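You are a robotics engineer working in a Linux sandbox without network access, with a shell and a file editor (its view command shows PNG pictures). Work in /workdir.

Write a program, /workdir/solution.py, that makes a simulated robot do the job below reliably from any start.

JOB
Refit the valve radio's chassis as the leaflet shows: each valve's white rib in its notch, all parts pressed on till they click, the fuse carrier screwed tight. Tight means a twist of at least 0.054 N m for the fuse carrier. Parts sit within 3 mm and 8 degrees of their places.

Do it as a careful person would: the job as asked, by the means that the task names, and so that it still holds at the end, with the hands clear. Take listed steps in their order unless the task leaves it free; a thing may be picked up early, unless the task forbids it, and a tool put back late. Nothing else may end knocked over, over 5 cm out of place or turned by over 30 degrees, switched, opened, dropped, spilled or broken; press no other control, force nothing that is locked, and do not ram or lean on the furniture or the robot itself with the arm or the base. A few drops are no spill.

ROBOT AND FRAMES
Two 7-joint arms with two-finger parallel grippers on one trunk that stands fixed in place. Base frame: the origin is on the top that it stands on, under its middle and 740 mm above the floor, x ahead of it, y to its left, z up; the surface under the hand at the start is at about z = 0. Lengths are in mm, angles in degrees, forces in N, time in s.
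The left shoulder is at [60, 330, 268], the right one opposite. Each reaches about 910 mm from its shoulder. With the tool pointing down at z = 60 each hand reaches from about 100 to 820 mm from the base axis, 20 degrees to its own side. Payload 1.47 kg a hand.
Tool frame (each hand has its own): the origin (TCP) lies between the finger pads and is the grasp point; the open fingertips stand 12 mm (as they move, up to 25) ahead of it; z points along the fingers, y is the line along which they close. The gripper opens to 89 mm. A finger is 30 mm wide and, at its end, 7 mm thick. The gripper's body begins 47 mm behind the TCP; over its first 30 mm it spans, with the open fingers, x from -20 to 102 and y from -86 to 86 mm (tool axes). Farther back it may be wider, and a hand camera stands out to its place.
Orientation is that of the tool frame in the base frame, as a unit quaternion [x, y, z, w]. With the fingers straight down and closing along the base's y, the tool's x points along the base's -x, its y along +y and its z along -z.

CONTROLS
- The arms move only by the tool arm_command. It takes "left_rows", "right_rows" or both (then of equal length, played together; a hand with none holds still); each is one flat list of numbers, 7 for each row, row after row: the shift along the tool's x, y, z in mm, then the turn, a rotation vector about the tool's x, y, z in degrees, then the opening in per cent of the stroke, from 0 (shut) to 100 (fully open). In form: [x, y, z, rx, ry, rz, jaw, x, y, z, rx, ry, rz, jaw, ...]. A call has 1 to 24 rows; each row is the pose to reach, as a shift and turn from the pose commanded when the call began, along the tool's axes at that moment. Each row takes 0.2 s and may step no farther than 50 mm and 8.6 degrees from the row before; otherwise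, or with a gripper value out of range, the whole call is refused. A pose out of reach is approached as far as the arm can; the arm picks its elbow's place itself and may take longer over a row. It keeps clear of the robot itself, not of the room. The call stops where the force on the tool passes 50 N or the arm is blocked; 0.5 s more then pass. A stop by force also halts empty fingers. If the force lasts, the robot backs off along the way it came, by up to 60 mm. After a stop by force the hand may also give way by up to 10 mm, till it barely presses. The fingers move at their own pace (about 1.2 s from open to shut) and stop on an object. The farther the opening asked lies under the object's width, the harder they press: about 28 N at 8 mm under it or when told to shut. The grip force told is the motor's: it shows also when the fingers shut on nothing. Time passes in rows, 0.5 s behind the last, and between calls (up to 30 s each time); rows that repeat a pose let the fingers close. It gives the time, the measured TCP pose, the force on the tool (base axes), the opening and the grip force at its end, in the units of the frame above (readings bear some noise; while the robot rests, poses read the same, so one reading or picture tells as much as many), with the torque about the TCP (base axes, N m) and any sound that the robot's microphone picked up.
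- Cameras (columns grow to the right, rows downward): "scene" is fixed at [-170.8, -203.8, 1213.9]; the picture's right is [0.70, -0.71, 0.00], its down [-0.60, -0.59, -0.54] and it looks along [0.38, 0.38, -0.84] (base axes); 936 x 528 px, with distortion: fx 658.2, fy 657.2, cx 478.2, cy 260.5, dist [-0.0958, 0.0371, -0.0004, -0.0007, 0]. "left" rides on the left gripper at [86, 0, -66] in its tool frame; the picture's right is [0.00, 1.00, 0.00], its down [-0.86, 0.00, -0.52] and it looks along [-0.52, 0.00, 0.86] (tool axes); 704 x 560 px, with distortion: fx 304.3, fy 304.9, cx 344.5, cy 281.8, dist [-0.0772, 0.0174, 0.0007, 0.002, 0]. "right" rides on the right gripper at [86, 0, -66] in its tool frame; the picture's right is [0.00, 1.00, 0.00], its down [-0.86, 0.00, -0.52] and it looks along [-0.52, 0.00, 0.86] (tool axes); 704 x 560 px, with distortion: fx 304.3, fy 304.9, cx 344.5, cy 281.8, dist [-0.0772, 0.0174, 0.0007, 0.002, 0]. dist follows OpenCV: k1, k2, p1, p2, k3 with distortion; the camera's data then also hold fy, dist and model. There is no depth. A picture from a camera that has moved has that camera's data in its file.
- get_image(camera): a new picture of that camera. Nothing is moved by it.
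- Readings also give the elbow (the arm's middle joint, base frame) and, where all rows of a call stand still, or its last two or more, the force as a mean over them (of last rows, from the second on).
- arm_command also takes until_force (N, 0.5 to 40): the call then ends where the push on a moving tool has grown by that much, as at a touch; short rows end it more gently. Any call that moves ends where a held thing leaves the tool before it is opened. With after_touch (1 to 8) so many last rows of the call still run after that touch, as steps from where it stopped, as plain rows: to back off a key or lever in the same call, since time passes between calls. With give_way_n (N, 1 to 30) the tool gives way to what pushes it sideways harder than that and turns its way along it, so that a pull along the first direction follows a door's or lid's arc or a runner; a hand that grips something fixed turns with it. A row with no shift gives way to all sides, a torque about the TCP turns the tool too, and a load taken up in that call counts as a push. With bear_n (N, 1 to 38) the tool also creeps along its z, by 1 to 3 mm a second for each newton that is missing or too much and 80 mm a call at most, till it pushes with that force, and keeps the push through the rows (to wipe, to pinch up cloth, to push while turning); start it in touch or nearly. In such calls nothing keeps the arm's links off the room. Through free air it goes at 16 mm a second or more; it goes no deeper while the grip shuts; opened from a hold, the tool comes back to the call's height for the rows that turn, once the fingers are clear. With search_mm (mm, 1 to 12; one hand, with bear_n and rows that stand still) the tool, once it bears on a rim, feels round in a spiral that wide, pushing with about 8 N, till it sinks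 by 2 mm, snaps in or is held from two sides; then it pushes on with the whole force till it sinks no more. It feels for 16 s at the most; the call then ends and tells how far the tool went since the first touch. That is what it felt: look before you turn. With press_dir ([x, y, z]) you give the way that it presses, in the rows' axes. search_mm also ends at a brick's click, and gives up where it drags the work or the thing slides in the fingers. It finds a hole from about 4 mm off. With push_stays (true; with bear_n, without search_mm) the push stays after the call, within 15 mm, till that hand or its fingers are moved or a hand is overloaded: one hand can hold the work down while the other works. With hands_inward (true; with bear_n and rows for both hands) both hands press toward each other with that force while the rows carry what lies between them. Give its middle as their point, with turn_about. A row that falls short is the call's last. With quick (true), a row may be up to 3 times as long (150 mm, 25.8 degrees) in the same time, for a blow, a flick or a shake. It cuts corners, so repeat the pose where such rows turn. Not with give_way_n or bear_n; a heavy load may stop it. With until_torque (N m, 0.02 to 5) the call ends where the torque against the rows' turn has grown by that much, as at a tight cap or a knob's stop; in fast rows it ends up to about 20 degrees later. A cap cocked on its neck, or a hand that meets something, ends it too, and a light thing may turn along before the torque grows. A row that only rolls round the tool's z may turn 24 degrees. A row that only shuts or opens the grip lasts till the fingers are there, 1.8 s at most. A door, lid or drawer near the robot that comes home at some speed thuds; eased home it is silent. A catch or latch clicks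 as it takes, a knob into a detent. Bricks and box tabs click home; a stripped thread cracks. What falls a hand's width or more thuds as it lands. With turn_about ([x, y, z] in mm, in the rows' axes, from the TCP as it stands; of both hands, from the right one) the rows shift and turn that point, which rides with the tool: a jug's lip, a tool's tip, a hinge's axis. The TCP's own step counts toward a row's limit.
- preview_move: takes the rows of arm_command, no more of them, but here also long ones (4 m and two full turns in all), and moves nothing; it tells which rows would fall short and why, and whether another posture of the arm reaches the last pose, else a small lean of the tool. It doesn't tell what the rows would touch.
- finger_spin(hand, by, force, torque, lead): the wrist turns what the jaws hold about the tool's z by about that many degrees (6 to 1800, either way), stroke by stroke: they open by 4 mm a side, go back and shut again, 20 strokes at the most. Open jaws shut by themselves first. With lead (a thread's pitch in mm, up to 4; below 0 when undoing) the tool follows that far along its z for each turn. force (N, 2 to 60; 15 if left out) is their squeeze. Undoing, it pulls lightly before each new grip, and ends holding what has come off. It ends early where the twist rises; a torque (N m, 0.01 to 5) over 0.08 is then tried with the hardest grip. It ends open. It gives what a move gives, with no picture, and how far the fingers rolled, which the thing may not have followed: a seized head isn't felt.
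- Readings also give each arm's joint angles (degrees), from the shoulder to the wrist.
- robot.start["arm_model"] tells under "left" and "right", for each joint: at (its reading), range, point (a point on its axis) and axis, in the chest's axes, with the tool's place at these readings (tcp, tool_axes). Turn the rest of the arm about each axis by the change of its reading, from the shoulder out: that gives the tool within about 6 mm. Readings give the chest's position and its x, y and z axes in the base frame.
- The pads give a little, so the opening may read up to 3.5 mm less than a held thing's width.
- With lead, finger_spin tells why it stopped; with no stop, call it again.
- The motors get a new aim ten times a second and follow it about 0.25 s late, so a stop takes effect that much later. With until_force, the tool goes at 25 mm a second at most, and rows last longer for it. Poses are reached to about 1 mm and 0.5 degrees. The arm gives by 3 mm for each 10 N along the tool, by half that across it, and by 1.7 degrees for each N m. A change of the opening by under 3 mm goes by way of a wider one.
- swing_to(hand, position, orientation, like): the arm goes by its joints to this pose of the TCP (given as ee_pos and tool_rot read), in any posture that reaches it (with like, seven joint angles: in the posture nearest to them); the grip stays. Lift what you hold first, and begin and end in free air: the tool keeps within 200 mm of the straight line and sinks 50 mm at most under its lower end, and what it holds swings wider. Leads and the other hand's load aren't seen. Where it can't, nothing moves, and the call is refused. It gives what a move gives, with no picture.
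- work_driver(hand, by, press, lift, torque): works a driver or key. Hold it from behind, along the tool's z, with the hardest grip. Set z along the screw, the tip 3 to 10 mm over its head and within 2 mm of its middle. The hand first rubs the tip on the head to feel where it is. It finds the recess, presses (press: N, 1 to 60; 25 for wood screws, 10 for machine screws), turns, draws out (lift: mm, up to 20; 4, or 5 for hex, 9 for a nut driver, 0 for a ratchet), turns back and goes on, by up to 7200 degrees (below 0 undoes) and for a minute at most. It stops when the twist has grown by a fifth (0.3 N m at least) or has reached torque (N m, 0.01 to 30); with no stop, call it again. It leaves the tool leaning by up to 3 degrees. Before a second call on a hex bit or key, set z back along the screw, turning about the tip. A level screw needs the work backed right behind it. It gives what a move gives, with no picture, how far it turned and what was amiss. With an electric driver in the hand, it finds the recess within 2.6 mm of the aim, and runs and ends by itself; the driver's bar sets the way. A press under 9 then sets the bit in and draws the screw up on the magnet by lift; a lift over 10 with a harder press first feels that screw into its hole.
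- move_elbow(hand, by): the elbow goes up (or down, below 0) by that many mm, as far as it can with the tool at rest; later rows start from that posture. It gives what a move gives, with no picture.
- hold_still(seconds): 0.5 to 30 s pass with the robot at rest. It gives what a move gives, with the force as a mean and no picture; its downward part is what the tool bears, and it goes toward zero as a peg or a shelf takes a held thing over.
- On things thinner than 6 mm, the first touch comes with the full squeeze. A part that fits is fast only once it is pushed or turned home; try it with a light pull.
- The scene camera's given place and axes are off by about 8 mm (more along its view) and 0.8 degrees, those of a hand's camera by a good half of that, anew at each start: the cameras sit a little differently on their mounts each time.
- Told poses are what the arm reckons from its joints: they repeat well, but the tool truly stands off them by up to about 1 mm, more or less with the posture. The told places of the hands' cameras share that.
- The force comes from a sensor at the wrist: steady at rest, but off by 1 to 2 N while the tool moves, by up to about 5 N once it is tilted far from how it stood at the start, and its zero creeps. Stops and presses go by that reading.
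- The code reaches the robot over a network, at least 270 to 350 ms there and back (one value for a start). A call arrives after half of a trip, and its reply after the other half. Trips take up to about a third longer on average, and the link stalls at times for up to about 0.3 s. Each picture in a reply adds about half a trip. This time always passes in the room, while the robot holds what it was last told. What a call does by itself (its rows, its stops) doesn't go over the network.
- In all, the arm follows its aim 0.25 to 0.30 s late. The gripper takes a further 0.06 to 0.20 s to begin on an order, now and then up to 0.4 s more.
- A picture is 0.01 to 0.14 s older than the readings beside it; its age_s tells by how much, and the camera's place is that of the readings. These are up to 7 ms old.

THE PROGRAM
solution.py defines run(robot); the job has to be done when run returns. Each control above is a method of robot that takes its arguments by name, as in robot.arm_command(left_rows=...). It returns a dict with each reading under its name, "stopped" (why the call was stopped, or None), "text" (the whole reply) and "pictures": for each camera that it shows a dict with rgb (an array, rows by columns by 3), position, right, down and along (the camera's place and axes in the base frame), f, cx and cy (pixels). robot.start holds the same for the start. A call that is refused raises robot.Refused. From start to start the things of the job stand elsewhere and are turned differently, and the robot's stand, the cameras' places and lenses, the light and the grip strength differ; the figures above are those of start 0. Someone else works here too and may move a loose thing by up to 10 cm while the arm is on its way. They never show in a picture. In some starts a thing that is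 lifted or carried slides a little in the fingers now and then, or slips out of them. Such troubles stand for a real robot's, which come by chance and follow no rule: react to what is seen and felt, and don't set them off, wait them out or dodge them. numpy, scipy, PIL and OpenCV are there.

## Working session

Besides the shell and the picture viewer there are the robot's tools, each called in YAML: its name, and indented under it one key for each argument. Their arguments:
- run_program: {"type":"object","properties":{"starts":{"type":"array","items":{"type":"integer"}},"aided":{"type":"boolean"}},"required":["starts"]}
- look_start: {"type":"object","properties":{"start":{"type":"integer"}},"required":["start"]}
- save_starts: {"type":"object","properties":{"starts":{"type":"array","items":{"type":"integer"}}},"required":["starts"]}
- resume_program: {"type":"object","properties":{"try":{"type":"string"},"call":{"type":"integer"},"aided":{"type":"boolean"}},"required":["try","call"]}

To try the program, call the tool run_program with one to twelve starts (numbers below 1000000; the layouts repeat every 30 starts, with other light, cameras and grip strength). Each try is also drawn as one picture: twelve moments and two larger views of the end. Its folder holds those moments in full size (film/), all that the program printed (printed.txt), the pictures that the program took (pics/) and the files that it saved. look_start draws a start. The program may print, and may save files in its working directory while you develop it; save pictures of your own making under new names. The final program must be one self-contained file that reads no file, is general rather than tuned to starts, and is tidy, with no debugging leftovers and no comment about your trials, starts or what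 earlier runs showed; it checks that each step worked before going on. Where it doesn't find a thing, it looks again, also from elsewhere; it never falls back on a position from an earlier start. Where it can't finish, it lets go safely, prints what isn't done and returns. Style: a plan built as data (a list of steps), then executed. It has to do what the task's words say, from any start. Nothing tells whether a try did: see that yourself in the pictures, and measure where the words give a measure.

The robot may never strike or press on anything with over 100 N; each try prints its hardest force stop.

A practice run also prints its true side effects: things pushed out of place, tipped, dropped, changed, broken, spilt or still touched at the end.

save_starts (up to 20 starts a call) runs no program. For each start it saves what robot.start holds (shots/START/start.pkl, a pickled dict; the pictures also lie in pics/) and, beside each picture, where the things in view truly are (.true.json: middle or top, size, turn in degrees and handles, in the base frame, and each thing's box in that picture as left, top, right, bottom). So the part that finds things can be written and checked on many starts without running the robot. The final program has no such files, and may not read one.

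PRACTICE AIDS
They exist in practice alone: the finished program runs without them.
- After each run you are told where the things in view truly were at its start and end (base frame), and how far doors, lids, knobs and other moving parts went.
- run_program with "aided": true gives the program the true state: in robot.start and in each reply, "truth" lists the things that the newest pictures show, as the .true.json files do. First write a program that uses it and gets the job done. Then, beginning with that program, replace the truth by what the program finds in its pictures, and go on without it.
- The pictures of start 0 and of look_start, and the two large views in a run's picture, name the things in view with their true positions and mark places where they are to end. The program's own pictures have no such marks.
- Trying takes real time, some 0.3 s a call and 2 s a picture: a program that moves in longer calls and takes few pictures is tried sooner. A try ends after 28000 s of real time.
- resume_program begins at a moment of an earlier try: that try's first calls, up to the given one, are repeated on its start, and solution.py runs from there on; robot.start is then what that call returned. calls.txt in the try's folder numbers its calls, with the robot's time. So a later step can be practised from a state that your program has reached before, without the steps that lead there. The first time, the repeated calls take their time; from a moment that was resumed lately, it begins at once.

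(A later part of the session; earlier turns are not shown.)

```bash
cd /workdir; cat src/a_head.py src/b_arm.py
```

```text
"""Refit the valve radio's chassis as the leaflet shows.

The job is the list PLAN. The hand cameras find the chassis and the loose parts; each part is then
picked up, brought over its place, pressed home and checked. Lengths are mm, angles degrees.
"""
import base64
import heapq
import itertools
import math
import re
import zlib
from collections import namedtuple
from dataclasses import dataclass, field

import cv2
import numpy as np
from scipy.optimize import least_squares
from scipy.spatial.transform import Rotation

# ---------------------------------------------------------------- geometry

UP = np.array([0.0, 0.0, 1.0])


def turn(axis, degrees):
    """Rotation matrices about a coordinate axis (0, 1 or 2)."""
    angle = np.radians(np.asarray(degrees, float))
    i, j = (axis + 1) % 3, (axis + 2) % 3
    matrix = np.zeros(angle.shape + (3, 3))
    matrix[..., axis, axis] = 1
    matrix[..., i, i] = matrix[..., j, j] = np.cos(angle)
    matrix[..., j, i] = np.sin(angle)
    matrix[..., i, j] = -np.sin(angle)
    return matrix


def spin(vector):
    """The rotation matrix of a rotation vector in degrees."""
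    return cv2.Rodrigues(np.radians(np.asarray(vector, float)))[0]


def spin_of(matrix):
    return Rotation.from_matrix(matrix).as_rotvec(degrees=True)


def length(vector):
    return np.linalg.norm(vector, axis=-1)


def unit(vector):
    return vector / np.maximum(length(vector), 1e-9)[..., None]


def wrap(degrees, period=360):
    return (degrees + period / 2) % period - period / 2


def bearing(vector):
    return np.degrees(np.arctan2(vector[..., 1], vector[..., 0]))


def tool_axes(yaw, pitch):
    """The tool pointing down, its camera toward yaw + 180, leaning about the closing axis."""
    return turn(2, yaw) @ turn(1, pitch + 180)


# ---------------------------------------------------------------- the arms' shape

HANDS = ("left", "right")
OTHER = {"left": "right", "right": "left"}
SHOULDER = {"left": np.array([60.0, 330, 268]), "right": np.array([60.0, -330, 268])}
JOINT_SIGN = {"left": np.array([-1.0, 1, -1, -1, -1, 1, -1]), "right": np.array([1.0, 1, 1, -1, 1, 1, 1])}
JOINT_ZERO = np.array([0, 0, 0, 180.0, 0, 0, 0])
JOINT_LOW = np.array([-175.0, -116, -175, -3, -175, -95, -175])
JOINT_HIGH = np.array([175.0, 118, 175, 181, 175, 178, 175])
LINKS = (((0, 0, 0), 0), ((0, 0, 0), -90), ((0, -293, 0), 90), ((52.5, 0, 0), 90),
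         ((77.5, -342.5, 0), 90), ((0, 0, 0), 90), ((76, 97, 0), -90))
FLANGE = 150.0
FULL_OPENING = 88.8

# Balls that cover the right arm: link, x, y, z in the link's frame, radius.
ARM_BALLS = np.array([
    (0, 0, 0, -240, 52), (0, 0, 0, -195, 48), (0, 0, 0, -150, 48), (0, 0, 0, -105, 48),
    (0, 0, 0, -55, 48), (0, 0, 0, 0, 52), (0, 0, 45, 0, 52), (0, 0, 88, 0, 50),
    (1, 0, -55, 88, 48), (1, 0, -115, 80, 48), (1, 0, -130, 10, 50), (1, 0, -175, 0, 48),
    (2, 0, 0, -65, 48), (2, 15, 0, -20, 48), (2, 52, 0, 0, 50), (2, 52, -50, 0, 50),
    (3, 0, 0, 80, 48), (3, 40, -50, 78, 42), (3, 75, -90, 60, 46), (3, 77, -88, 0, 46),
    (3, 77, -140, 0, 44), (3, 77, -190, 0, 44),
    (4, 0, 25, -110, 34), (4, 0, 60, -60, 32), (4, 0, 55, 0, 42), (4, 0, 0, 0, 44),
    (5, 35, 0, -10, 44), (5, 76, -25, 0, 44), (5, 76, 20, 0, 44), (5, 76, 60, 0, 42)], float)
ARM_LINK = ARM_BALLS[:, 0].astype(int)
# Balls that cover the gripper's body and its camera: x, y, z in the tool frame, radius.
BODY_BALLS = np.array(
    [(x, y, -65, 18) for x in (-4, 16) for y in (-35, -12, 12, 35)]
    + [(0, y, z, 38) for y in (-14, 14) for z in (-100, -140)]
    + [(-46, y, z, 17) for y in (-9, 9) for z in (-92, -114)]
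    + [(x, y, z, 15) for x, z in ((84, -82), (95, -76), (104, -96)) for y in (-10, 10)]
    + [(60, 0, -110, 14)], float)


def fingertip(opening):
    """How far the fingertips stand ahead of the TCP."""
    return -30.0 + math.sqrt(55.0 ** 2 - (opening / 2 - 9) ** 2)


def hand_balls(opening):
    """Balls that cover the whole gripper at this opening."""
    half, tip = opening / 2, fingertip(opening)
    finger = [(x, half + y, tip - z, 3.5) for x in (-11.5, -4, 4, 11.5)
              for y, z in ((3.5, 3.5), (8.5, 12))]
    finger += [(x, half + 8, tip - z, 4) for x in (-11, 11) for z in (23, 34)]
    finger += [(x, half + 9, tip - 46, 8) for x in (-7, 7)]
    finger += [(0, half + 26, tip - 60, 9), (0, 45 + 0.37 * opening, tip - 70 - 0.1 * opening, 9)]
    finger = np.array(finger + [(4, 13 + 0.3 * opening, -48, 11)])
    return np.r_[BODY_BALLS, finger, finger * (1, -1, 1, 1)]


def link_frames(hand, joints):
    """Origins and axes of the seven links and of the tool, for any array of postures."""
    angles = np.asarray(joints, float) * JOINT_SIGN[hand] + JOINT_ZERO
    origin, axes, origins, frames = SHOULDER[hand], np.eye(3), [], []
    for i, (offset, twist) in enumerate(LINKS):
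        origin = origin + axes @ np.array(offset, float)
        axes = axes @ turn(0, twist) @ turn(2, angles[..., i])
        origins.append(np.broadcast_to(origin, angles.shape[:-1] + (3,)))
        frames.append(axes)
    return np.stack(origins + [origin + FLANGE * axes[..., 2]], -2), np.stack(frames + [axes], -3)


def tool_pose(hand, joints):
    origins, frames = link_frames(hand, joints)
    return origins[..., 7, :], frames[..., 7, :, :]


def carry_balls(balls, position, axes):
    """Balls given in a frame, put into the base frame."""
    centres = position[..., None, :] + balls[:, :3] @ np.swapaxes(axes, -1, -2)
    return np.concatenate([centres, np.broadcast_to(balls[:, 3:], centres.shape[:-1] + (1,))], -1)


def arm_balls(hand, joints):
    origins, frames = link_frames(hand, joints)
    offsets = ARM_BALLS[:, 1:4].copy()
    if hand == "left":
        offsets[np.arange(len(offsets)), 1 + ARM_LINK % 2] *= -1
    centres = origins[..., ARM_LINK, :] + (frames[..., ARM_LINK, :, :] @ offsets[..., None])[..., 0]
    return np.concatenate([centres, np.broadcast_to(ARM_BALLS[:, 4:], centres.shape[:-1] + (1,))], -1)


def ball_gap(some, others):
    """The least distance between two sets of balls."""
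    a, b = some[..., :3], others[..., :3]
    squares = (a * a).sum(-1)[..., None] + (b * b).sum(-1)[..., None, :] - 2 * a @ np.swapaxes(b, -1, -2)
    return (np.sqrt(np.maximum(squares, 0)) - some[..., None, 3] - others[..., None, :, 3]).min((-1, -2))


def own_gap(arm, hand):
    """The least distance between the parts of one arm that can meet."""
    return np.min([ball_gap(hand, arm[..., :23, :]), ball_gap(arm[..., 22:, :], arm[..., :14, :]),
                   ball_gap(arm[..., 19:22, :], arm[..., :10, :])], 0)


def postures(hand, position, axes):
    """All postures that reach the given poses, over a grid of last joint angles (NaN: none)."""
    last = np.arange(-171.0, 172, 3)
    position, axes = position[..., None, :], axes[..., None, :, :]
    wrist_axes = axes @ turn(2, -last) @ turn(0, 90)
    reach = position - FLANGE * axes[..., 2] - wrist_axes @ np.array([76.0, 97, 0]) - SHOULDER[hand]
    upper, fore, found = math.hypot(293, 52.5), math.hypot(342.5, 77.5), []
    with np.errstate(invalid="ignore", divide="ignore"):
        bend = np.arccos((length(reach) ** 2 - upper ** 2 - fore ** 2) / (2 * upper * fore))
        q4 = np.degrees(math.atan2(293, 52.5) + math.atan2(342.5, 77.5) - bend)
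        elbow_axes = turn(0, 90) @ turn(2, q4)
        line3 = unit(np.array([52.5, 0, 293]) + elbow_axes @ np.array([77.5, -342.5, 0]))
        cos5 = -(elbow_axes[..., 1] * line3).sum(-1)
        side3 = -elbow_axes[..., 1] - cos5[..., None] * line3
        line = unit(reach)
        cos6 = (wrist_axes[..., 2] * line).sum(-1)
        side6 = unit(wrist_axes[..., 2] - cos6[..., None] * line)
        swivel = (-cos5 / length(side3) * cos6 / np.sqrt(1 - cos6 ** 2))[..., None]
        frame3 = np.stack([line3, unit(side3), np.cross(line3, unit(side3))], -2)
        for branch in (1, -1):
            side = swivel * side6 + branch * np.sqrt(1 - swivel ** 2) * np.cross(line, side6)
            top = np.stack([line, side, np.cross(line, side)], -1) @ frame3
            rest = np.swapaxes(top @ elbow_axes @ turn(0, 90), -1, -2) @ wrist_axes
            q5, q6 = np.arctan2(rest[..., 0, 2], -rest[..., 1, 2]), np.arctan2(rest[..., 2, 0], rest[..., 2, 1])
            for flip in (1, -1):
                angles = (np.arctan2(flip * top[..., 1, 2], flip * top[..., 0, 2]),
                          flip * np.arccos(top[..., 2, 2].clip(-1, 1)),
                          np.arctan2(flip * top[..., 2, 1], -flip * top[..., 2, 0]),
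                          np.radians(q4), q5, q6, np.radians(last) + 0 * q5)
                found.append((np.degrees(np.stack(angles, -1)) - JOINT_ZERO) * JOINT_SIGN[hand])
        found = np.concatenate(found, -2)
        found[~((found > JOINT_LOW + 3) & (found < JOINT_HIGH - 3)).all(-1)] = np.nan
    return found


def glide(hand, joints, shift, steps=4):
    """The postures along a straight move of the tool, by least joint motion (NaN: out of reach)."""
    joints = np.array(joints, float)
    start, axes = tool_pose(hand, joints)
    way = []
    for k in range(1, steps + 1):
        for _ in range(3):
            origins, frames = link_frames(hand, joints)
            hinges = frames[..., :7, :, 2] * JOINT_SIGN[hand][:, None]
            rates = np.concatenate([np.cross(hinges, origins[..., 7:, :] - origins[..., :7, :]), 200 * hinges], -1)
            error = np.concatenate([start + shift * k / steps - origins[..., 7, :],
                                    100 * np.cross(frames[..., 7, :, :], axes, axis=-2).sum(-1)], -1)
            effort = np.linalg.solve(np.swapaxes(rates, -1, -2) @ rates + 20 * np.eye(6), error[..., None])
            joints = joints + np.degrees(rates @ effort)[..., 0].clip(-20, 20)
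        good = (length(error) < 2) & ((joints > JOINT_LOW + 2) & (joints < JOINT_HIGH - 2)).all(-1)
        way.append(np.where(good[..., None], joints, np.nan))
    return np.stack(way, -2)
```

```bash
cd /workdir; cat src/c_move.py
```

```text
# ---------------------------------------------------------------- moving clear of the room

class Trouble(Exception):
    """A step did not go as planned."""


class NoWay(Trouble):
    """An arm finds no clear way to a posture."""


Prism = namedtuple("Prism", "x y half_x half_y yaw top rounding bottom lean")


def prism(centre, half, yaw, top, rounding=0.0, bottom=-1000.0, lean=0.0):
    """An obstacle whose footprint is a rectangle widened by a radius; it may lean along its own x."""
    return Prism(centre[0], centre[1], half[0], half[1], yaw, top, rounding, bottom, lean)


def prism_gaps(balls, prisms):
    """The distance of each ball from the nearest of the prisms."""
    x, y, half_x, half_y, yaw, top, rounding, bottom, lean = np.asarray(prisms, np.float32).T
    balls = balls.astype(np.float32)
    cos, sin = np.cos(np.radians(yaw)), np.sin(np.radians(yaw))
    dx, dy, z = balls[..., 0:1] - x, balls[..., 1:2] - y, balls[..., 2:3]
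    a, b = (abs(dx * cos + dy * sin - lean * z) - half_x) / np.hypot(1, lean), abs(dy * cos - dx * sin) - half_y
    side, above = beyond(a, b) - rounding, np.maximum(z - top, bottom - z)
    return beyond(side, above).min(-1) - balls[..., 3]


def beyond(a, b):
    """The distance from a corner, given those from its two faces."""
    return np.sqrt(np.maximum(a, 0) ** 2 + np.maximum(b, 0) ** 2) + np.minimum(np.maximum(a, b), 0)


def tool_gap(balls, prisms):
    """The room that a gripper has to spare among prisms on the table; its body wants more than its fingers."""
    gaps = np.minimum(prism_gaps(balls, prisms), balls[..., 2] - balls[..., 3])
    gaps[..., :len(BODY_BALLS)] -= 4
    return gaps.min(-1)


def posture_cost(joints):
    """How awkward a posture is: twisted, folded over at the wrist or near a joint's end."""
    room = np.minimum(joints - JOINT_LOW, JOINT_HIGH - joints)
    return (0.25 * abs(joints[..., 2]) + 0.25 * abs(joints[..., 4]) + 0.5 * np.maximum(10 - joints[..., 5], 0)
            + np.maximum(15 - room, 0).sum(-1))


def swing_time(start, goal):
    return 1.5 + abs(goal - start).max(-1) / 55


class Arms:
    """Both arms: their last readings, straight moves, and swings that keep clear of the room."""

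    def __init__(self, robot):
        self.robot = robot
        self.reply = robot.start
        self.aim = {hand: self.pose(hand) for hand in HANDS}
        self.jaw = {hand: FULL_OPENING for hand in HANDS}
        self.load = {hand: np.zeros((0, 4)) for hand in HANDS}
        self.sounds = []

    def pose(self, hand):
        return (np.array(self.reply[hand + "_ee_pos"], float),
                Rotation.from_quat(self.reply[hand + "_tool_rot"]).as_matrix())

    def joints(self, hand):
        return np.array(self.reply[hand + "_joint angles"], float)

    def opening(self, hand):
        return self.reply[hand + "_opening"]

    def force(self, hand):
        return np.array(self.reply[hand + "_wrist_force"], float)

    def balls(self, hand, joints=None, laden=True):
        """Balls that cover an arm with its gripper and load, as it stands or in another posture."""
        joints = self.joints(hand) if joints is None else joints
        gripper = np.r_[hand_balls(self.opening(hand)), self.load[hand][:None if laden else 0]]
        return np.concatenate([arm_balls(hand, joints), carry_balls(gripper, *tool_pose(hand, joints))], -2)

    def note(self, reply):
        self.reply = reply
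        for line in re.findall(r"heard: (.*)", reply["text"]):
            self.sounds += re.findall(r"\w+", line)
        return reply["stopped"]

    def move(self, hand, position=None, axes=None, jaw=None, step=45.0, dwell=0, **options):
        """Go straight to a pose; returns why the move was stopped, or None."""
        self.jaw[hand] = self.jaw[hand] if jaw is None else min(max(jaw, 0.0), FULL_OPENING)
        position = self.aim[hand][0] if position is None else np.asarray(position, float)
        axes = self.aim[hand][1] if axes is None else axes
        while True:
            origin, frame = self.aim[hand]
            change = np.r_[(position - origin) @ frame, spin_of(frame.T @ axes)]
            count = max(1, math.ceil(max(length(change[:3]) / step, length(change[3:]) / 8) - 1e-6))
            done = min(count, 24 - dwell)
            rows = [float(value) for k in [*range(1, done + 1)] + [done] * dwell
                    for value in (*(change * k / count), 100 * (self.jaw[hand] / FULL_OPENING))]
            stopped = self.note(self.robot.arm_command(**{hand + "_rows": rows}, **options))
            change *= done / count
            self.aim[hand] = (origin + frame @ change[:3], frame @ spin(change[3:]))
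            astray = length(self.pose(hand)[0] - self.aim[hand][0]) > 8
            if stopped or astray or "bear_n" in options:
                self.aim[hand] = self.pose(hand)
                return stopped or ("fell short" if astray and "bear_n" not in options else None)
            if done == count:
                return None

    @staticmethod
    def gaps(hand, joints, obstacles, gripper, others):
        """Room to spare in these postures: to the obstacles, within the arm, to the other arm."""
        arm, tool = arm_balls(hand, joints), carry_balls(gripper, *tool_pose(hand, joints))
        outer = np.minimum(prism_gaps(arm[..., 6:, :], obstacles).min(-1) - 10, tool_gap(tool, obstacles))
        return np.stack([outer, own_gap(arm, tool), ball_gap(np.concatenate([arm[..., 6:, :], tool], -2), others)], -1)

    @staticmethod
    def waypoints(hand, ends, scatter):
        """The two ends of a swing, and postures that it may go by."""
        shifted = [glide(hand, ends, np.array(shift))[:, -1]
                   for shift in ((0, 0, 90), (0, 0, 200), (-60, -60, 50), (70, 0, 60))]
        nodes = shifted + [ends + (q1, 0, 0, 0, 0, 0, 0) for q1 in (-20, 20)]
        for share, (q2, q4) in itertools.product((0, 0.25, 0.5, 0.75, 1), ((-10, 115), (-25, 125), (5, 100))):
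            q1, q7 = ((1 - share, share) @ ends)[[0, 6]]
            nodes.append([(q1, q2, 0, q4, 0, 180 - q4 - q2, q7)])
        nodes.append(((0.65, 0.35), (0.35, 0.65)) @ shifted[1])
        nodes.append([(*node[:6], q7) for node in shifted[1] for q7 in ends[:, 6]])
        nodes = np.concatenate([ends] + nodes)
        if scatter:
            random = np.random.default_rng(scatter)
            nodes = np.r_[nodes, ends[np.arange(150) % 2] + random.normal(0, scatter, (150, 7))]
        sound = ((nodes > JOINT_LOW + 2) & (nodes < JOINT_HIGH - 2)).all(-1)
        return np.r_[ends, nodes[2:][sound[2:]]]

    def route(self, hand, goal, obstacles, barred=(), scatter=0):
        """Postures to swing through to the goal, or None where there is no clear way."""
        others, gripper = self.balls(OTHER[hand]), np.r_[hand_balls(self.opening(hand)), self.load[hand]]
        nodes = self.waypoints(hand, np.array([self.joints(hand), goal]), scatter)
        wanted = np.array([20.0, 30, 45])
        spare = self.gaps(hand, nodes, obstacles, gripper, others)
        usable = [i for i in range(len(nodes)) if i < 2 or (spare[i] >= wanted).all()]

        def clear(i, j):
            if any(abs(nodes[i] - a).max() < 8 and abs(nodes[j] - b).max() < 8 for a, b in barred):
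                return False
            share = np.linspace(0, 1, 4 + int(abs(nodes[j] - nodes[i]).max() / 4))[:, None]
            way = (1 - share) * nodes[i] + share * nodes[j]
            track = tool_pose(hand, way)[0]
            line = unit(track[-1] - track[0])
            along = ((track - track[0]) @ line).clip(0, length(track[-1] - track[0]))
            if (length(track - track[0] - along[:, None] * line).max() > 175
                    or track[:, 2].min() < min(track[0, 2], track[-1, 2]) - 38):
                return False
            need = np.minimum(wanted, np.minimum(spare[i] - 3 + 60 * share, spare[j] - 3 + 60 * (1 - share)))
            return (self.gaps(hand, way, obstacles, gripper, others) >= need).all()

        queue, reached = [(0.0, 0.0, (0,))], set()
        while queue:
            _, cost, path = heapq.heappop(queue)
            last = path[-1]
            if last in reached or (len(path) > 1 and not clear(path[-2], last)):
                continue
            if last == 1:
                return nodes[list(path[1:])]
            reached.add(last)
            for node in usable:
                if node not in reached:
                    total = cost + swing_time(nodes[last], nodes[node])
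                    rest = 0 if node == 1 else swing_time(nodes[node], goal)
                    heapq.heappush(queue, (total + rest, total, path + (node,)))
        return self.route(hand, goal, obstacles, barred, scatter + 12) if scatter < 24 else None

    def swing(self, hand, goal, obstacles):
        """Bring an arm into a posture by way of free air."""
        barred = []
        for _ in range(6):
            if abs(self.joints(hand) - goal).max() < 0.3:
                return
            way = self.route(hand, goal, obstacles, barred)
            if way is None:
                break
            for joints in way:
                position, axes = tool_pose(hand, joints)
                try:
                    stopped = self.note(self.robot.swing_to(
                        hand=hand, position=position.tolist(), like=joints.tolist(),
                        orientation=Rotation.from_matrix(axes).as_quat().tolist()))
                except self.robot.Refused:
                    barred.append((self.joints(hand), joints))
                    break
                self.aim[hand] = self.pose(hand) if stopped else (position, axes)
                if stopped:
                    raise Trouble(f"the {hand} arm's swing was stopped: {stopped}")
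            else:
                return
        raise NoWay(f"the {hand} arm finds no clear way")

    def settle(self, hand, positions, axes, obstacles, gripper, others, room=22, ranks=(0, 3, 7, 12, 20)):
        """For each pose the handiest clear posture and its cost (infinite: there is none)."""
        found = postures(hand, positions, axes)
        costs = np.nan_to_num(posture_cost(found) + 2 * swing_time(self.joints(hand), found), nan=np.inf)
        order = np.argsort(costs, -1)[:, ranks]
        found, costs = np.take_along_axis(found, order[..., None], 1), np.take_along_axis(costs, order, 1)
        real = np.isfinite(costs)
        if real.any():
            spare = self.gaps(hand, found[real], obstacles, gripper, others)
            costs[real] += np.where((spare >= (room, 30, 45)).all(-1),
                                    np.maximum((22, 60, 80) - spare, 0) @ (1, 0.4, 0.2), np.inf)
        return found[np.arange(len(found)), costs.argmin(-1)], costs.min(-1)
```

```bash
cd /workdir; cat src/d_view.py src/e_room.py src/f_kinds.py
```

```text
# ---------------------------------------------------------------- pictures

class View:
    """One picture with its camera, and the balls that may stand in front of things."""

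    def __init__(self, camera, picture, screens, mount=np.zeros(6)):
        self.camera, self.rgb = camera, picture["rgb"]
        self.size = np.array(self.rgb.shape[1::-1])
        self.focal, self.centre = np.array([picture["f"], picture["fy"]]), np.array([picture["cx"], picture["cy"]])
        self.lens = np.array(picture["dist"], float)
        axes = np.array([picture["right"], picture["down"], picture["along"]], float).T
        self.told = (np.array(picture["position"], float), Rotation.from_matrix(axes).as_matrix())
        self.correct(mount)
        self.smooth = cv2.GaussianBlur(self.rgb, (0, 0), 0.6)
        self.robot_depth = self.cover(screens)

    def correct(self, offset):
        """Shift and turn the camera from its told place, in its own axes."""
        self.position, self.axes = self.told[0] + self.told[1] @ offset[:3], self.told[1] @ spin(offset[3:])

    def project(self, points):
        """Pixels of points; what lies behind or far beside the camera lands outside the picture."""
        local = (points - self.position) @ self.axes
        depth = np.maximum(local[..., 2], np.hypot(local[..., 0], local[..., 1]) / 2.2 + 1e-3)
        x, y = local[..., 0] / depth, local[..., 1] / depth
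        k1, k2, p1, p2 = self.lens[:4]
        r2 = x * x + y * y
        radial = 1 + r2 * (k1 + k2 * r2)
        return self.centre + self.focal * np.stack([x * radial + 2 * p1 * x * y + p2 * (r2 + 2 * x * x),
                                                    y * radial + 2 * p2 * x * y + p1 * (r2 + 2 * y * y)], -1)

    def rays(self, pixels):
        flat = ((np.asarray(pixels, float) - self.centre) / self.focal).reshape(-1, 1, 2)
        flat = cv2.undistortPointsIter(flat, np.eye(3), self.lens, None, None, (cv2.TERM_CRITERIA_COUNT, 20, 0))
        return unit(np.c_[flat[:, 0], np.ones(len(flat))] @ self.axes.T).reshape(np.shape(pixels)[:-1] + (3,))

    def on_level(self, pixels, height):
        """Where the pixels' rays meet a level plane."""
        rays = self.rays(pixels)
        return self.position + rays * ((height - self.position[2]) / np.minimum(rays[..., 2], -0.05))[..., None]

    def outline(self, points):
        return cv2.convexHull(self.project(points).astype(np.float32))[:, 0]

    def cover(self, balls):
        """For each pixel, the distance of the nearest ball that covers it."""
        depth = np.full(self.rgb.shape[:2], 60000, np.uint16)
        offsets = balls[:, :3] - self.position
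        ahead = offsets @ self.axes[:, 2] > np.maximum(0.3 * length(offsets), 0.7 * balls[:, 3])
        for i in sorted(np.flatnonzero(ahead), key=lambda i: -length(offsets[i])):
            sight = unit(offsets[i])
            side = unit(np.cross(sight, self.axes[:, 0] + 0.01))
            rim = balls[i, :3] + circle(1.05 * balls[i, 3] + 3, 0, 12) @ np.array([side, np.cross(sight, side), sight])
            cv2.fillConvexPoly(depth, self.outline(rim).round().astype(np.int32), float(length(offsets[i])))
        return depth

    def sees(self, points, margin=3):
        """Which points lie in the picture with none of the robot before them, and their pixels."""
        pixels = self.project(points)
        inside = ((pixels > margin) & (pixels < self.size - 1 - margin)).all(-1)
        column, row = np.moveaxis(pixels.round().clip(0, self.size - 1).astype(int), -1, 0)
        return inside & (self.robot_depth[row, column] > length(points - self.position)), pixels


def circle(radius, height, count):
    angle = np.linspace(0, 2 * np.pi, count, endpoint=False)
    return np.stack([radius * np.cos(angle), radius * np.sin(angle), np.full(count, float(height))], -1)


def sample(image, pixels):
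    """The image's values at any array of pixels."""
    grid = pixels.astype(np.float32).reshape(-1, pixels.shape[-2] if pixels.ndim > 1 else 1, 2)
    values = cv2.remap(image, grid, None, cv2.INTER_LINEAR, borderMode=cv2.BORDER_REPLICATE)
    return values.reshape(pixels.shape[:-1] + image.shape[2:]).astype(np.float32)


def hidden(eye, points, prisms):
    """Which points some of the prisms hide from an eye."""
    offsets = eye - points
    steps = np.minimum(np.arange(6, 160, 11.0), length(offsets)[..., None] - 1)[..., None]
    way = points[..., None, :] + steps * unit(offsets)[..., None, :]
    return (prism_gaps(np.concatenate([way, 0 * steps], -1), prisms) < -0.5).any(-1)


def level_grid(low, high, step, height):
    """Points of a level plane; rows run along y and columns along x."""
    x, y = np.meshgrid(np.arange(low[0], high[0], step), np.arange(low[1], high[1], step))
    return np.stack([x, y, np.full(x.shape, float(height))], -1)


def tone(rgb):
    return np.log(np.asarray(rgb, np.float32) + 12)


def slopes(function, values):
    """A function's value and its derivatives by each of its arguments."""
    middle = function(values)
    return middle, np.stack([(function(values + 0.01 * step) - middle) / 0.01 for step in np.eye(len(values))], -1)


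# ---------------------------------------------------------------- the chassis

PLATE_HALF, PLATE_TOP, PLATE_GREY, WOOD = (175.0, 107.5), 45.0, (102, 100, 91), (115, 85, 50)
Patch = namedtuple("Patch", "centre half height colour around")
# The painted patches of the chassis: rectangles have two half sizes, discs a radius.
PATCHES = [Patch((0, 0), (174.0, 106.6), 43.4, PLATE_GREY, (78, 62, 44)),
           Patch((69.6, -40), (92.7, 15.2), 48, (170, 150, 100), (50, 40, 30)),
           *(Patch(centre, radius, PLATE_TOP, colour, PLATE_GREY) for centre, radius, colour in (
               ((-135, 75), 22.5, (36, 32, 28)), ((-72, 75), 22.5, (150, 143, 135)),
               ((-135, 12), 23.5, (105, 38, 31)), ((-15, 12), 23.5, (138, 100, 38)), ((105, 12), 23.5, (57, 70, 94)),
               ((-148, -62), 15, (47, 86, 51)), ((-103, -62), 15, (161, 132, 35)), ((-58, -62), 15, (84, 52, 93))))]
TRANSFORMER = ((128, 76), (39, 25))


def patch_edge(patch):
    """Points along a patch's edge, with the outward direction at each."""
    if np.isscalar(patch.half):
        outward = circle(1, 0, int(1.2 * patch.half))
        return (*patch.centre, patch.height) + patch.half * outward, outward
    points, outward = [], []
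    for axis, sign in itertools.product((0, 1), (1, -1)):
        for along in np.linspace(6 - patch.half[1 - axis], patch.half[1 - axis] - 6, int(patch.half[1 - axis] / 5)):
            points.append(np.eye(3)[axis] * sign * patch.half[axis] + np.eye(3)[1 - axis] * along)
            outward.append(np.eye(3)[axis] * sign)
    return (*patch.centre, patch.height) + np.array(points), np.array(outward)


def chassis_picture(yaw, step, reach):
    """The empty chassis on the table as seen from above, and the pixels that count."""
    spots = level_grid((-reach, -reach), (reach + 1, reach + 1), step, 0) @ turn(2, yaw)
    picture = np.tile(tone(WOOD), spots.shape[:2] + (1,))
    for patch in PATCHES + [Patch(*TRANSFORMER, 0, (50, 36, 30), None)]:
        offsets = spots[..., :2] - patch.centre
        picture[length(offsets) < patch.half if np.isscalar(patch.half)
                else (abs(offsets) < patch.half).all(-1)] = tone(patch.colour)
    return picture, (abs(spots[..., :2]) < np.add(PLATE_HALF, 12)).all(-1)


def hues(tones):
    """Colour apart from brightness, and a little of the brightness."""
    return tones @ np.array([[0.7, 0.4, 0.2], [0, -0.8, 0.2], [-0.7, 0.4, 0.2]], np.float32)


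def mosaic(views, grid):
    """The tones of a level grid of points, averaged over the pictures, and where they were seen."""
    total, weights = np.zeros(grid.shape, np.float32), np.zeros(grid.shape[:2], np.float32)
    for view in views:
        (seen, pixels), offsets = view.sees(grid), grid - view.position
        weight = seen * (view.focal[0] * offsets[..., 2] / length(offsets) ** 2) ** 4
        total += weight[..., None] * tone(sample(cv2.GaussianBlur(view.smooth, (0, 0), 1), pixels))
        weights += weight
    return total / np.maximum(weights, 1e-9)[..., None], weights > 0.004


def match_chassis(views):
    """The best match of the chassis in some pictures: score, x, y, yaw."""
    step, reach, best = 6.0, 216, (0.0, 0, 0, 0)
    grid = level_grid((-100, -550), (730, 950), step, PLATE_TOP)
    picture, seen = mosaic(views, grid)
    if seen.sum() < 2000:
        return best
    picture = hues(picture)
    weight = seen.astype(np.float32)
    picture = (picture - picture[seen].mean(0)) * weight[..., None]
    energy = (picture ** 2).sum(-1)

    def correlate(image, kernel):
        return cv2.matchTemplate(image, kernel, cv2.TM_CCORR)

    for yaw in range(0, 360, 5):
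        model, counts = chassis_picture(yaw, step, reach)
        model, counts = hues(model), counts.astype(np.float32)
        model = (model - model[counts > 0].mean(0)) * counts[..., None]
        area = np.maximum(correlate(weight, counts), 1)
        sums = [(correlate(picture[..., c], counts), correlate(weight, model[..., c])) for c in range(3)]
        joint = correlate(picture, model) - sum(a * b for a, b in sums) / area
        spread = correlate(energy, counts) - sum(a * a for a, _ in sums) / area
        score = joint / np.sqrt(np.maximum(spread, 5) * (model ** 2).sum())
        row, column = np.unravel_index(score.argmax(), score.shape)
        best = max(best, (score[row, column], *(grid[row, column, :2] + reach), yaw))
    return best


class Chassis:
    """The chassis' place and the hand cameras' seats on their mounts, refined by every picture of it."""

    MOUNT = np.array([3.3, 3.3, 6.5, 0.35, 0.35, 0.35])
    ARM_ERROR = np.array([0.5, 0.5, 0.4, 0.1, 0.1, 0.1])
    SLOTS = {"left": slice(0, 6), "right": slice(6, 12)}

    def __init__(self):
        self.state = np.zeros(16)
        self.spread = np.diag(np.r_[self.MOUNT, self.MOUNT, np.ones(4)] ** 2)
        edges = [patch_edge(patch) for patch in PATCHES]
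        self.points, self.outward = (np.concatenate(each) for each in zip(*edges))
        self.contrast = np.concatenate([np.tile(np.subtract(patch.around, patch.colour), (len(points), 1))
                                        for patch, (points, _) in zip(PATCHES, edges)])

    def guess(self, x, y, yaw):
        self.state[12:] = x, y, 0, yaw
        self.spread[12:], self.spread[:, 12:] = 0, 0
        self.spread[12:, 12:] = np.diag(np.array([6, 6, 0.3, 2]) ** 2)

    @property
    def yaw(self):
        return self.state[15]

    def place(self, points):
        """Points given in the chassis' frame, in the base frame."""
        return self.state[12:15] + np.asarray(points, float) @ turn(2, self.yaw).T

    def mount(self, camera):
        return self.state[self.SLOTS[camera]] if camera in HANDS else np.zeros(6)

    def fit(self, view, mounted):
        """Refine by the edges in a hand's picture; returns how many edge points were due and how many fit."""
        links = np.zeros((10, 22))
        links[:6, self.SLOTS[view.camera]] = links[:6, 16:] = np.eye(6)
        links[6:, 12:16] = np.eye(4)
        prior = np.r_[self.state, np.zeros(6)]
        spread = np.zeros((22, 22))
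        spread[:16, :16], spread[16:, 16:] = self.spread, np.diag(self.ARM_ERROR ** 2)

        def placed(values, points=self.points):
            view.correct(values[:6])
            return values[6:9] + points @ turn(2, values[9]).T

        state = prior
        doubt = np.sqrt(np.diag(links @ spread @ links.T))
        for window in (12, 9, 6, 4, 3, 2, 2)[0 if doubt.max() > 2.5 else 2:]:
            pixels, rates = slopes(lambda values: view.project(placed(values)), links @ state)
            along, across = (view.project(placed(links @ state, self.points + step)) - pixels
                             for step in (np.cross(UP, self.outward), self.outward))
            normals = unit(along[:, ::-1] * (1, -1))
            normals *= np.sign((normals * across).sum(-1))[:, None]
            points = placed(links @ state)
            due = (view.sees(points, window + 2)[0] & ((normals * across).sum(-1) > 0.3)
                   & ~hidden(view.position, points, mounted))
            if due.sum() < 40:
                view.correct(self.mount(view.camera))
                return int(due.sum()), 0
            shifts, found = edge_shifts(view.smooth, pixels, normals, self.contrast, window)
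            found &= due
            rates, start = np.einsum("ni,nij->nj", normals, rates)[found] @ links, state
            for _ in range(4):
                misses = shifts[found] - rates @ (state - start)
                weights = 1 / (0.4 + window / 10) ** 2 / (1 + (misses / (0.2 * window + 0.1)) ** 2)
                information = np.linalg.inv(spread) + rates.T @ (weights[:, None] * rates)
                state = prior + np.linalg.solve(information, rates.T @ (weights * (shifts[found] + rates @ (start - prior))))
        good = int((abs(misses) < 0.8).sum())
        if good < max(40, 0.45 * due.sum()):
            view.correct(self.mount(view.camera))
            return int(due.sum()), 0
        self.state, self.spread = state[:16], np.linalg.inv(information)[:16, :16]
        view.correct((links @ state)[:6])
        return int(due.sum()), good


def edge_shifts(image, pixels, normals, contrast, window):
    """How far along each normal an edge of the expected colour contrast lies, and whether there is one."""
    steps = np.arange(-window - 0.75, window + 0.8, 0.25)
    profile = sample(image, pixels[:, None] + normals[:, None] * steps[:, None])
    change = profile[:, 6:] - profile[:, :-6]
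    wanted = (change * unit(contrast)[:, None]).sum(-1)
    strength = wanted - 0.7 * np.sqrt(np.maximum((change ** 2).sum(-1) - wanted ** 2, 0))
    peak = strength.argmax(1)
    inner = peak.clip(1, strength.shape[1] - 2)
    before, at, after = (wanted[np.arange(len(peak)), inner + k] for k in (-1, 0, 1))
    fine = (0.5 * (before - after) / np.minimum(before - 2 * at + after, -1e-4)).clip(-2, 2)
    return steps[3:-3][inner] + 0.25 * fine, (peak == inner) & (strength.max(1) > 0.05 * length(contrast))

# ---------------------------------------------------------------- the room

MAST = [prism((0, 0), (0, 0), 0, 62, 50), prism((-19, 0), (91, 30), 0, 106, bottom=84),
        prism((-5, 0), (30, 25), 0, 90), prism((19, 0), (3, 0), 0, 1000, 19, 100, -0.23)]
ARM_FEET = [each for x, y, _ in SHOULDER.values()
            for each in (prism((x, y), (0, 0), 0, 14, 64), prism((x - 70, y), (30, 25), 0, 70))]
LEAFLET_HALF, LEAFLET_RISE = 210.0, np.array([152.0, 0, 267])


def find_leaflet(views, near):
    """Score, middle of the foot and yaw of the leaning leaflet, by its white margin."""
    rise, reach = unit(LEAFLET_RISE), length(LEAFLET_RISE)
    border = [(across, up, 0, sign) for across in np.linspace(-195, 195, 14) for up, sign in ((0, -1), (reach, 1))]
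    border += [(sign * LEAFLET_HALF, up, sign, 0) for up in np.linspace(15, reach - 15, 10) for sign in (-1, 1)]
    border, frame = np.array(border), np.array([(0, 1, 0), rise])
    best = np.array([500.0, near, 0])
    for spans, step, band in (((130, 220, 12), (10, 10, 3), 9), ((12, 12, 3), (3, 3, 1), 4), ((3, 3, 1), (1, 1, 0.5), 3)):
        tries = best + np.array(list(itertools.product(*(np.arange(-a, a + 0.1, b) for a, b in zip(spans, step)))))
        total, count = np.zeros((2, len(tries), len(border)), np.float32)
        for view in views:
            white = cv2.GaussianBlur(tone(view.smooth.min(-1)), (0, 0), band / 5)
            (seen, inner), (also, outer) = (
                view.sees((border[:, :2] + side * border[:, 2:]) @ frame @ turn(2, -tries[:, 2])
                          + (tries * (1, 1, 0))[:, None]) for side in (-band, band))
            seen &= also
            total += seen * (sample(white, inner) - sample(white, outer)).clip(-0.3, 0.5)
            count += seen
        scores = (total / (count + 0.3)).mean(-1)
        best = tries[scores.argmax()]
    return (scores.max(), *best)


def table_edge(views, axis, span, start):
    """How far the wood is seen to reach along x or y from a start, and whether it ends there."""
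    low, high = np.zeros(2), np.zeros(2)
    low[axis], high[axis], (low[1 - axis], high[1 - axis]) = start, start + 700, span
    tones, seen = mosaic(views, level_grid(low, high, 4, 0))
    warmth = np.moveaxis(np.where(seen, tones[..., 0] - tones[..., 2], np.nan), 1 - axis, 0)
    known = np.cumprod(np.isfinite(warmth).sum(1) >= 10).sum()
    if known < 12:
        return start, False
    warmth = np.nanpercentile(warmth[:known], 60, axis=1)
    bare = np.convolve(warmth < np.median(warmth[:10]) - 0.2, np.ones(3), "valid") == 3
    return start + 4.0 * (bare.argmax() if bare.any() else known), bool(bare.any())

# ---------------------------------------------------------------- the parts

@dataclass(frozen=True)
class Kind:
    """A kind of part in its own frame: z up from its foot, x toward its rib or across a flat side."""
    name: str
    profile: tuple          # pairs of height and radius; for a box, of height and half size along x
    floor: float = 0.0      # the fingertips stay above this height
    entry: float = 0.0      # how far above its seat it may first touch
    breadth: float = 0.0    # a box's half size along y
    symmetry: int = 0       # how many turns about z look alike; 0 for a round part
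    wobble: float = 1.0     # by how many degrees it is apt to tip between the pads

    @property
    def height(self):
        return self.profile[-1][0]

    @property
    def radius(self):
        return max(radius for _, radius in self.profile)

    def waist(self):
        """Heights, a millimetre apart, at which it is at its widest."""
        heights = np.arange(self.height)
        return heights[np.interp(heights, *zip(*self.profile)) > self.radius - 0.8]

    def rings(self, count=24):
        """Its surface as level rings of points."""
        if not self.breadth:
            return np.array([circle(radius, height, count) for height, radius in self.profile])
        square = circle(1, 0, count)
        square /= abs(square).max(-1, keepdims=True)
        return np.array([square * (radius, self.breadth, 0) + height * UP for height, radius in self.profile])

    def balls(self):
        radius = math.hypot(self.radius, self.breadth)
        count = math.ceil(self.height / radius)
        return np.array([(0, 0, z, 1.1 * radius) for z in (np.arange(count) + 0.5) * self.height / count])


RIB_RADIUS = 13.9
VALVE_BASE = ((0, 12.3), (19.9, 12.3))
SMALL_VALVE = VALVE_BASE + ((20, 13), (26, 14.3), (54, 14.3), (65, 8.5), (68, 3.6), (76, 3.4))
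KNOB = Kind("brown knob", ((0, 14), (17.5, 14), (20, 11.5)), 5, 13)
COILS = [Kind(colour + " coil", ((0, 10.5), (36, 10.5)), 14, 19) for colour in ("purple", "yellow", "green")]
LINK = Kind("white voltage link", ((0, 7), (24, 7)), 11, 9, 12, 2)
FUSE = Kind("fuse carrier", ((0, 4.5), (11.9, 4.5), (12, 9.5), (26.5, 9.5), (28, 8)), 14, 10)
CAPACITOR = Kind("orange capacitor", ((0, 12.3), (56.5, 12.3), (58, 11)), 24, 13)
FILTER = Kind("square filter can", ((0, 15.5), (52, 15.5)), 18, 41, 15.5, 4)
BLUE, GOLD, RED = (Kind(colour + " valve", SMALL_VALVE, 28, 11, 0, 1) for colour in ("blue", "gold", "red"))
SILVER = Kind("silver valve", VALVE_BASE + ((20, 14), (26, 16.5), (74, 16.5), (85, 11), (92, 2)), 36, 11, 0, 1)
BLACK = Kind("black valve", VALVE_BASE + ((20, 13), (57, 20.5), (61, 20.5), (74, 13.6), (86, 13), (93, 8.5), (96, 1)), 46, 11, 0, 1, 2.5)
CAN = Kind("screening can", ((0, 19.5), (64, 19.5)), 36, 77)
BLOCK = Kind("wooden block", ((0, 22), (12, 22)), breadth=22, symmetry=4)
KINDS = [KNOB, *COILS, LINK, FUSE, CAPACITOR, FILTER, BLUE, GOLD, RED, SILVER, BLACK, CAN, BLOCK]
```

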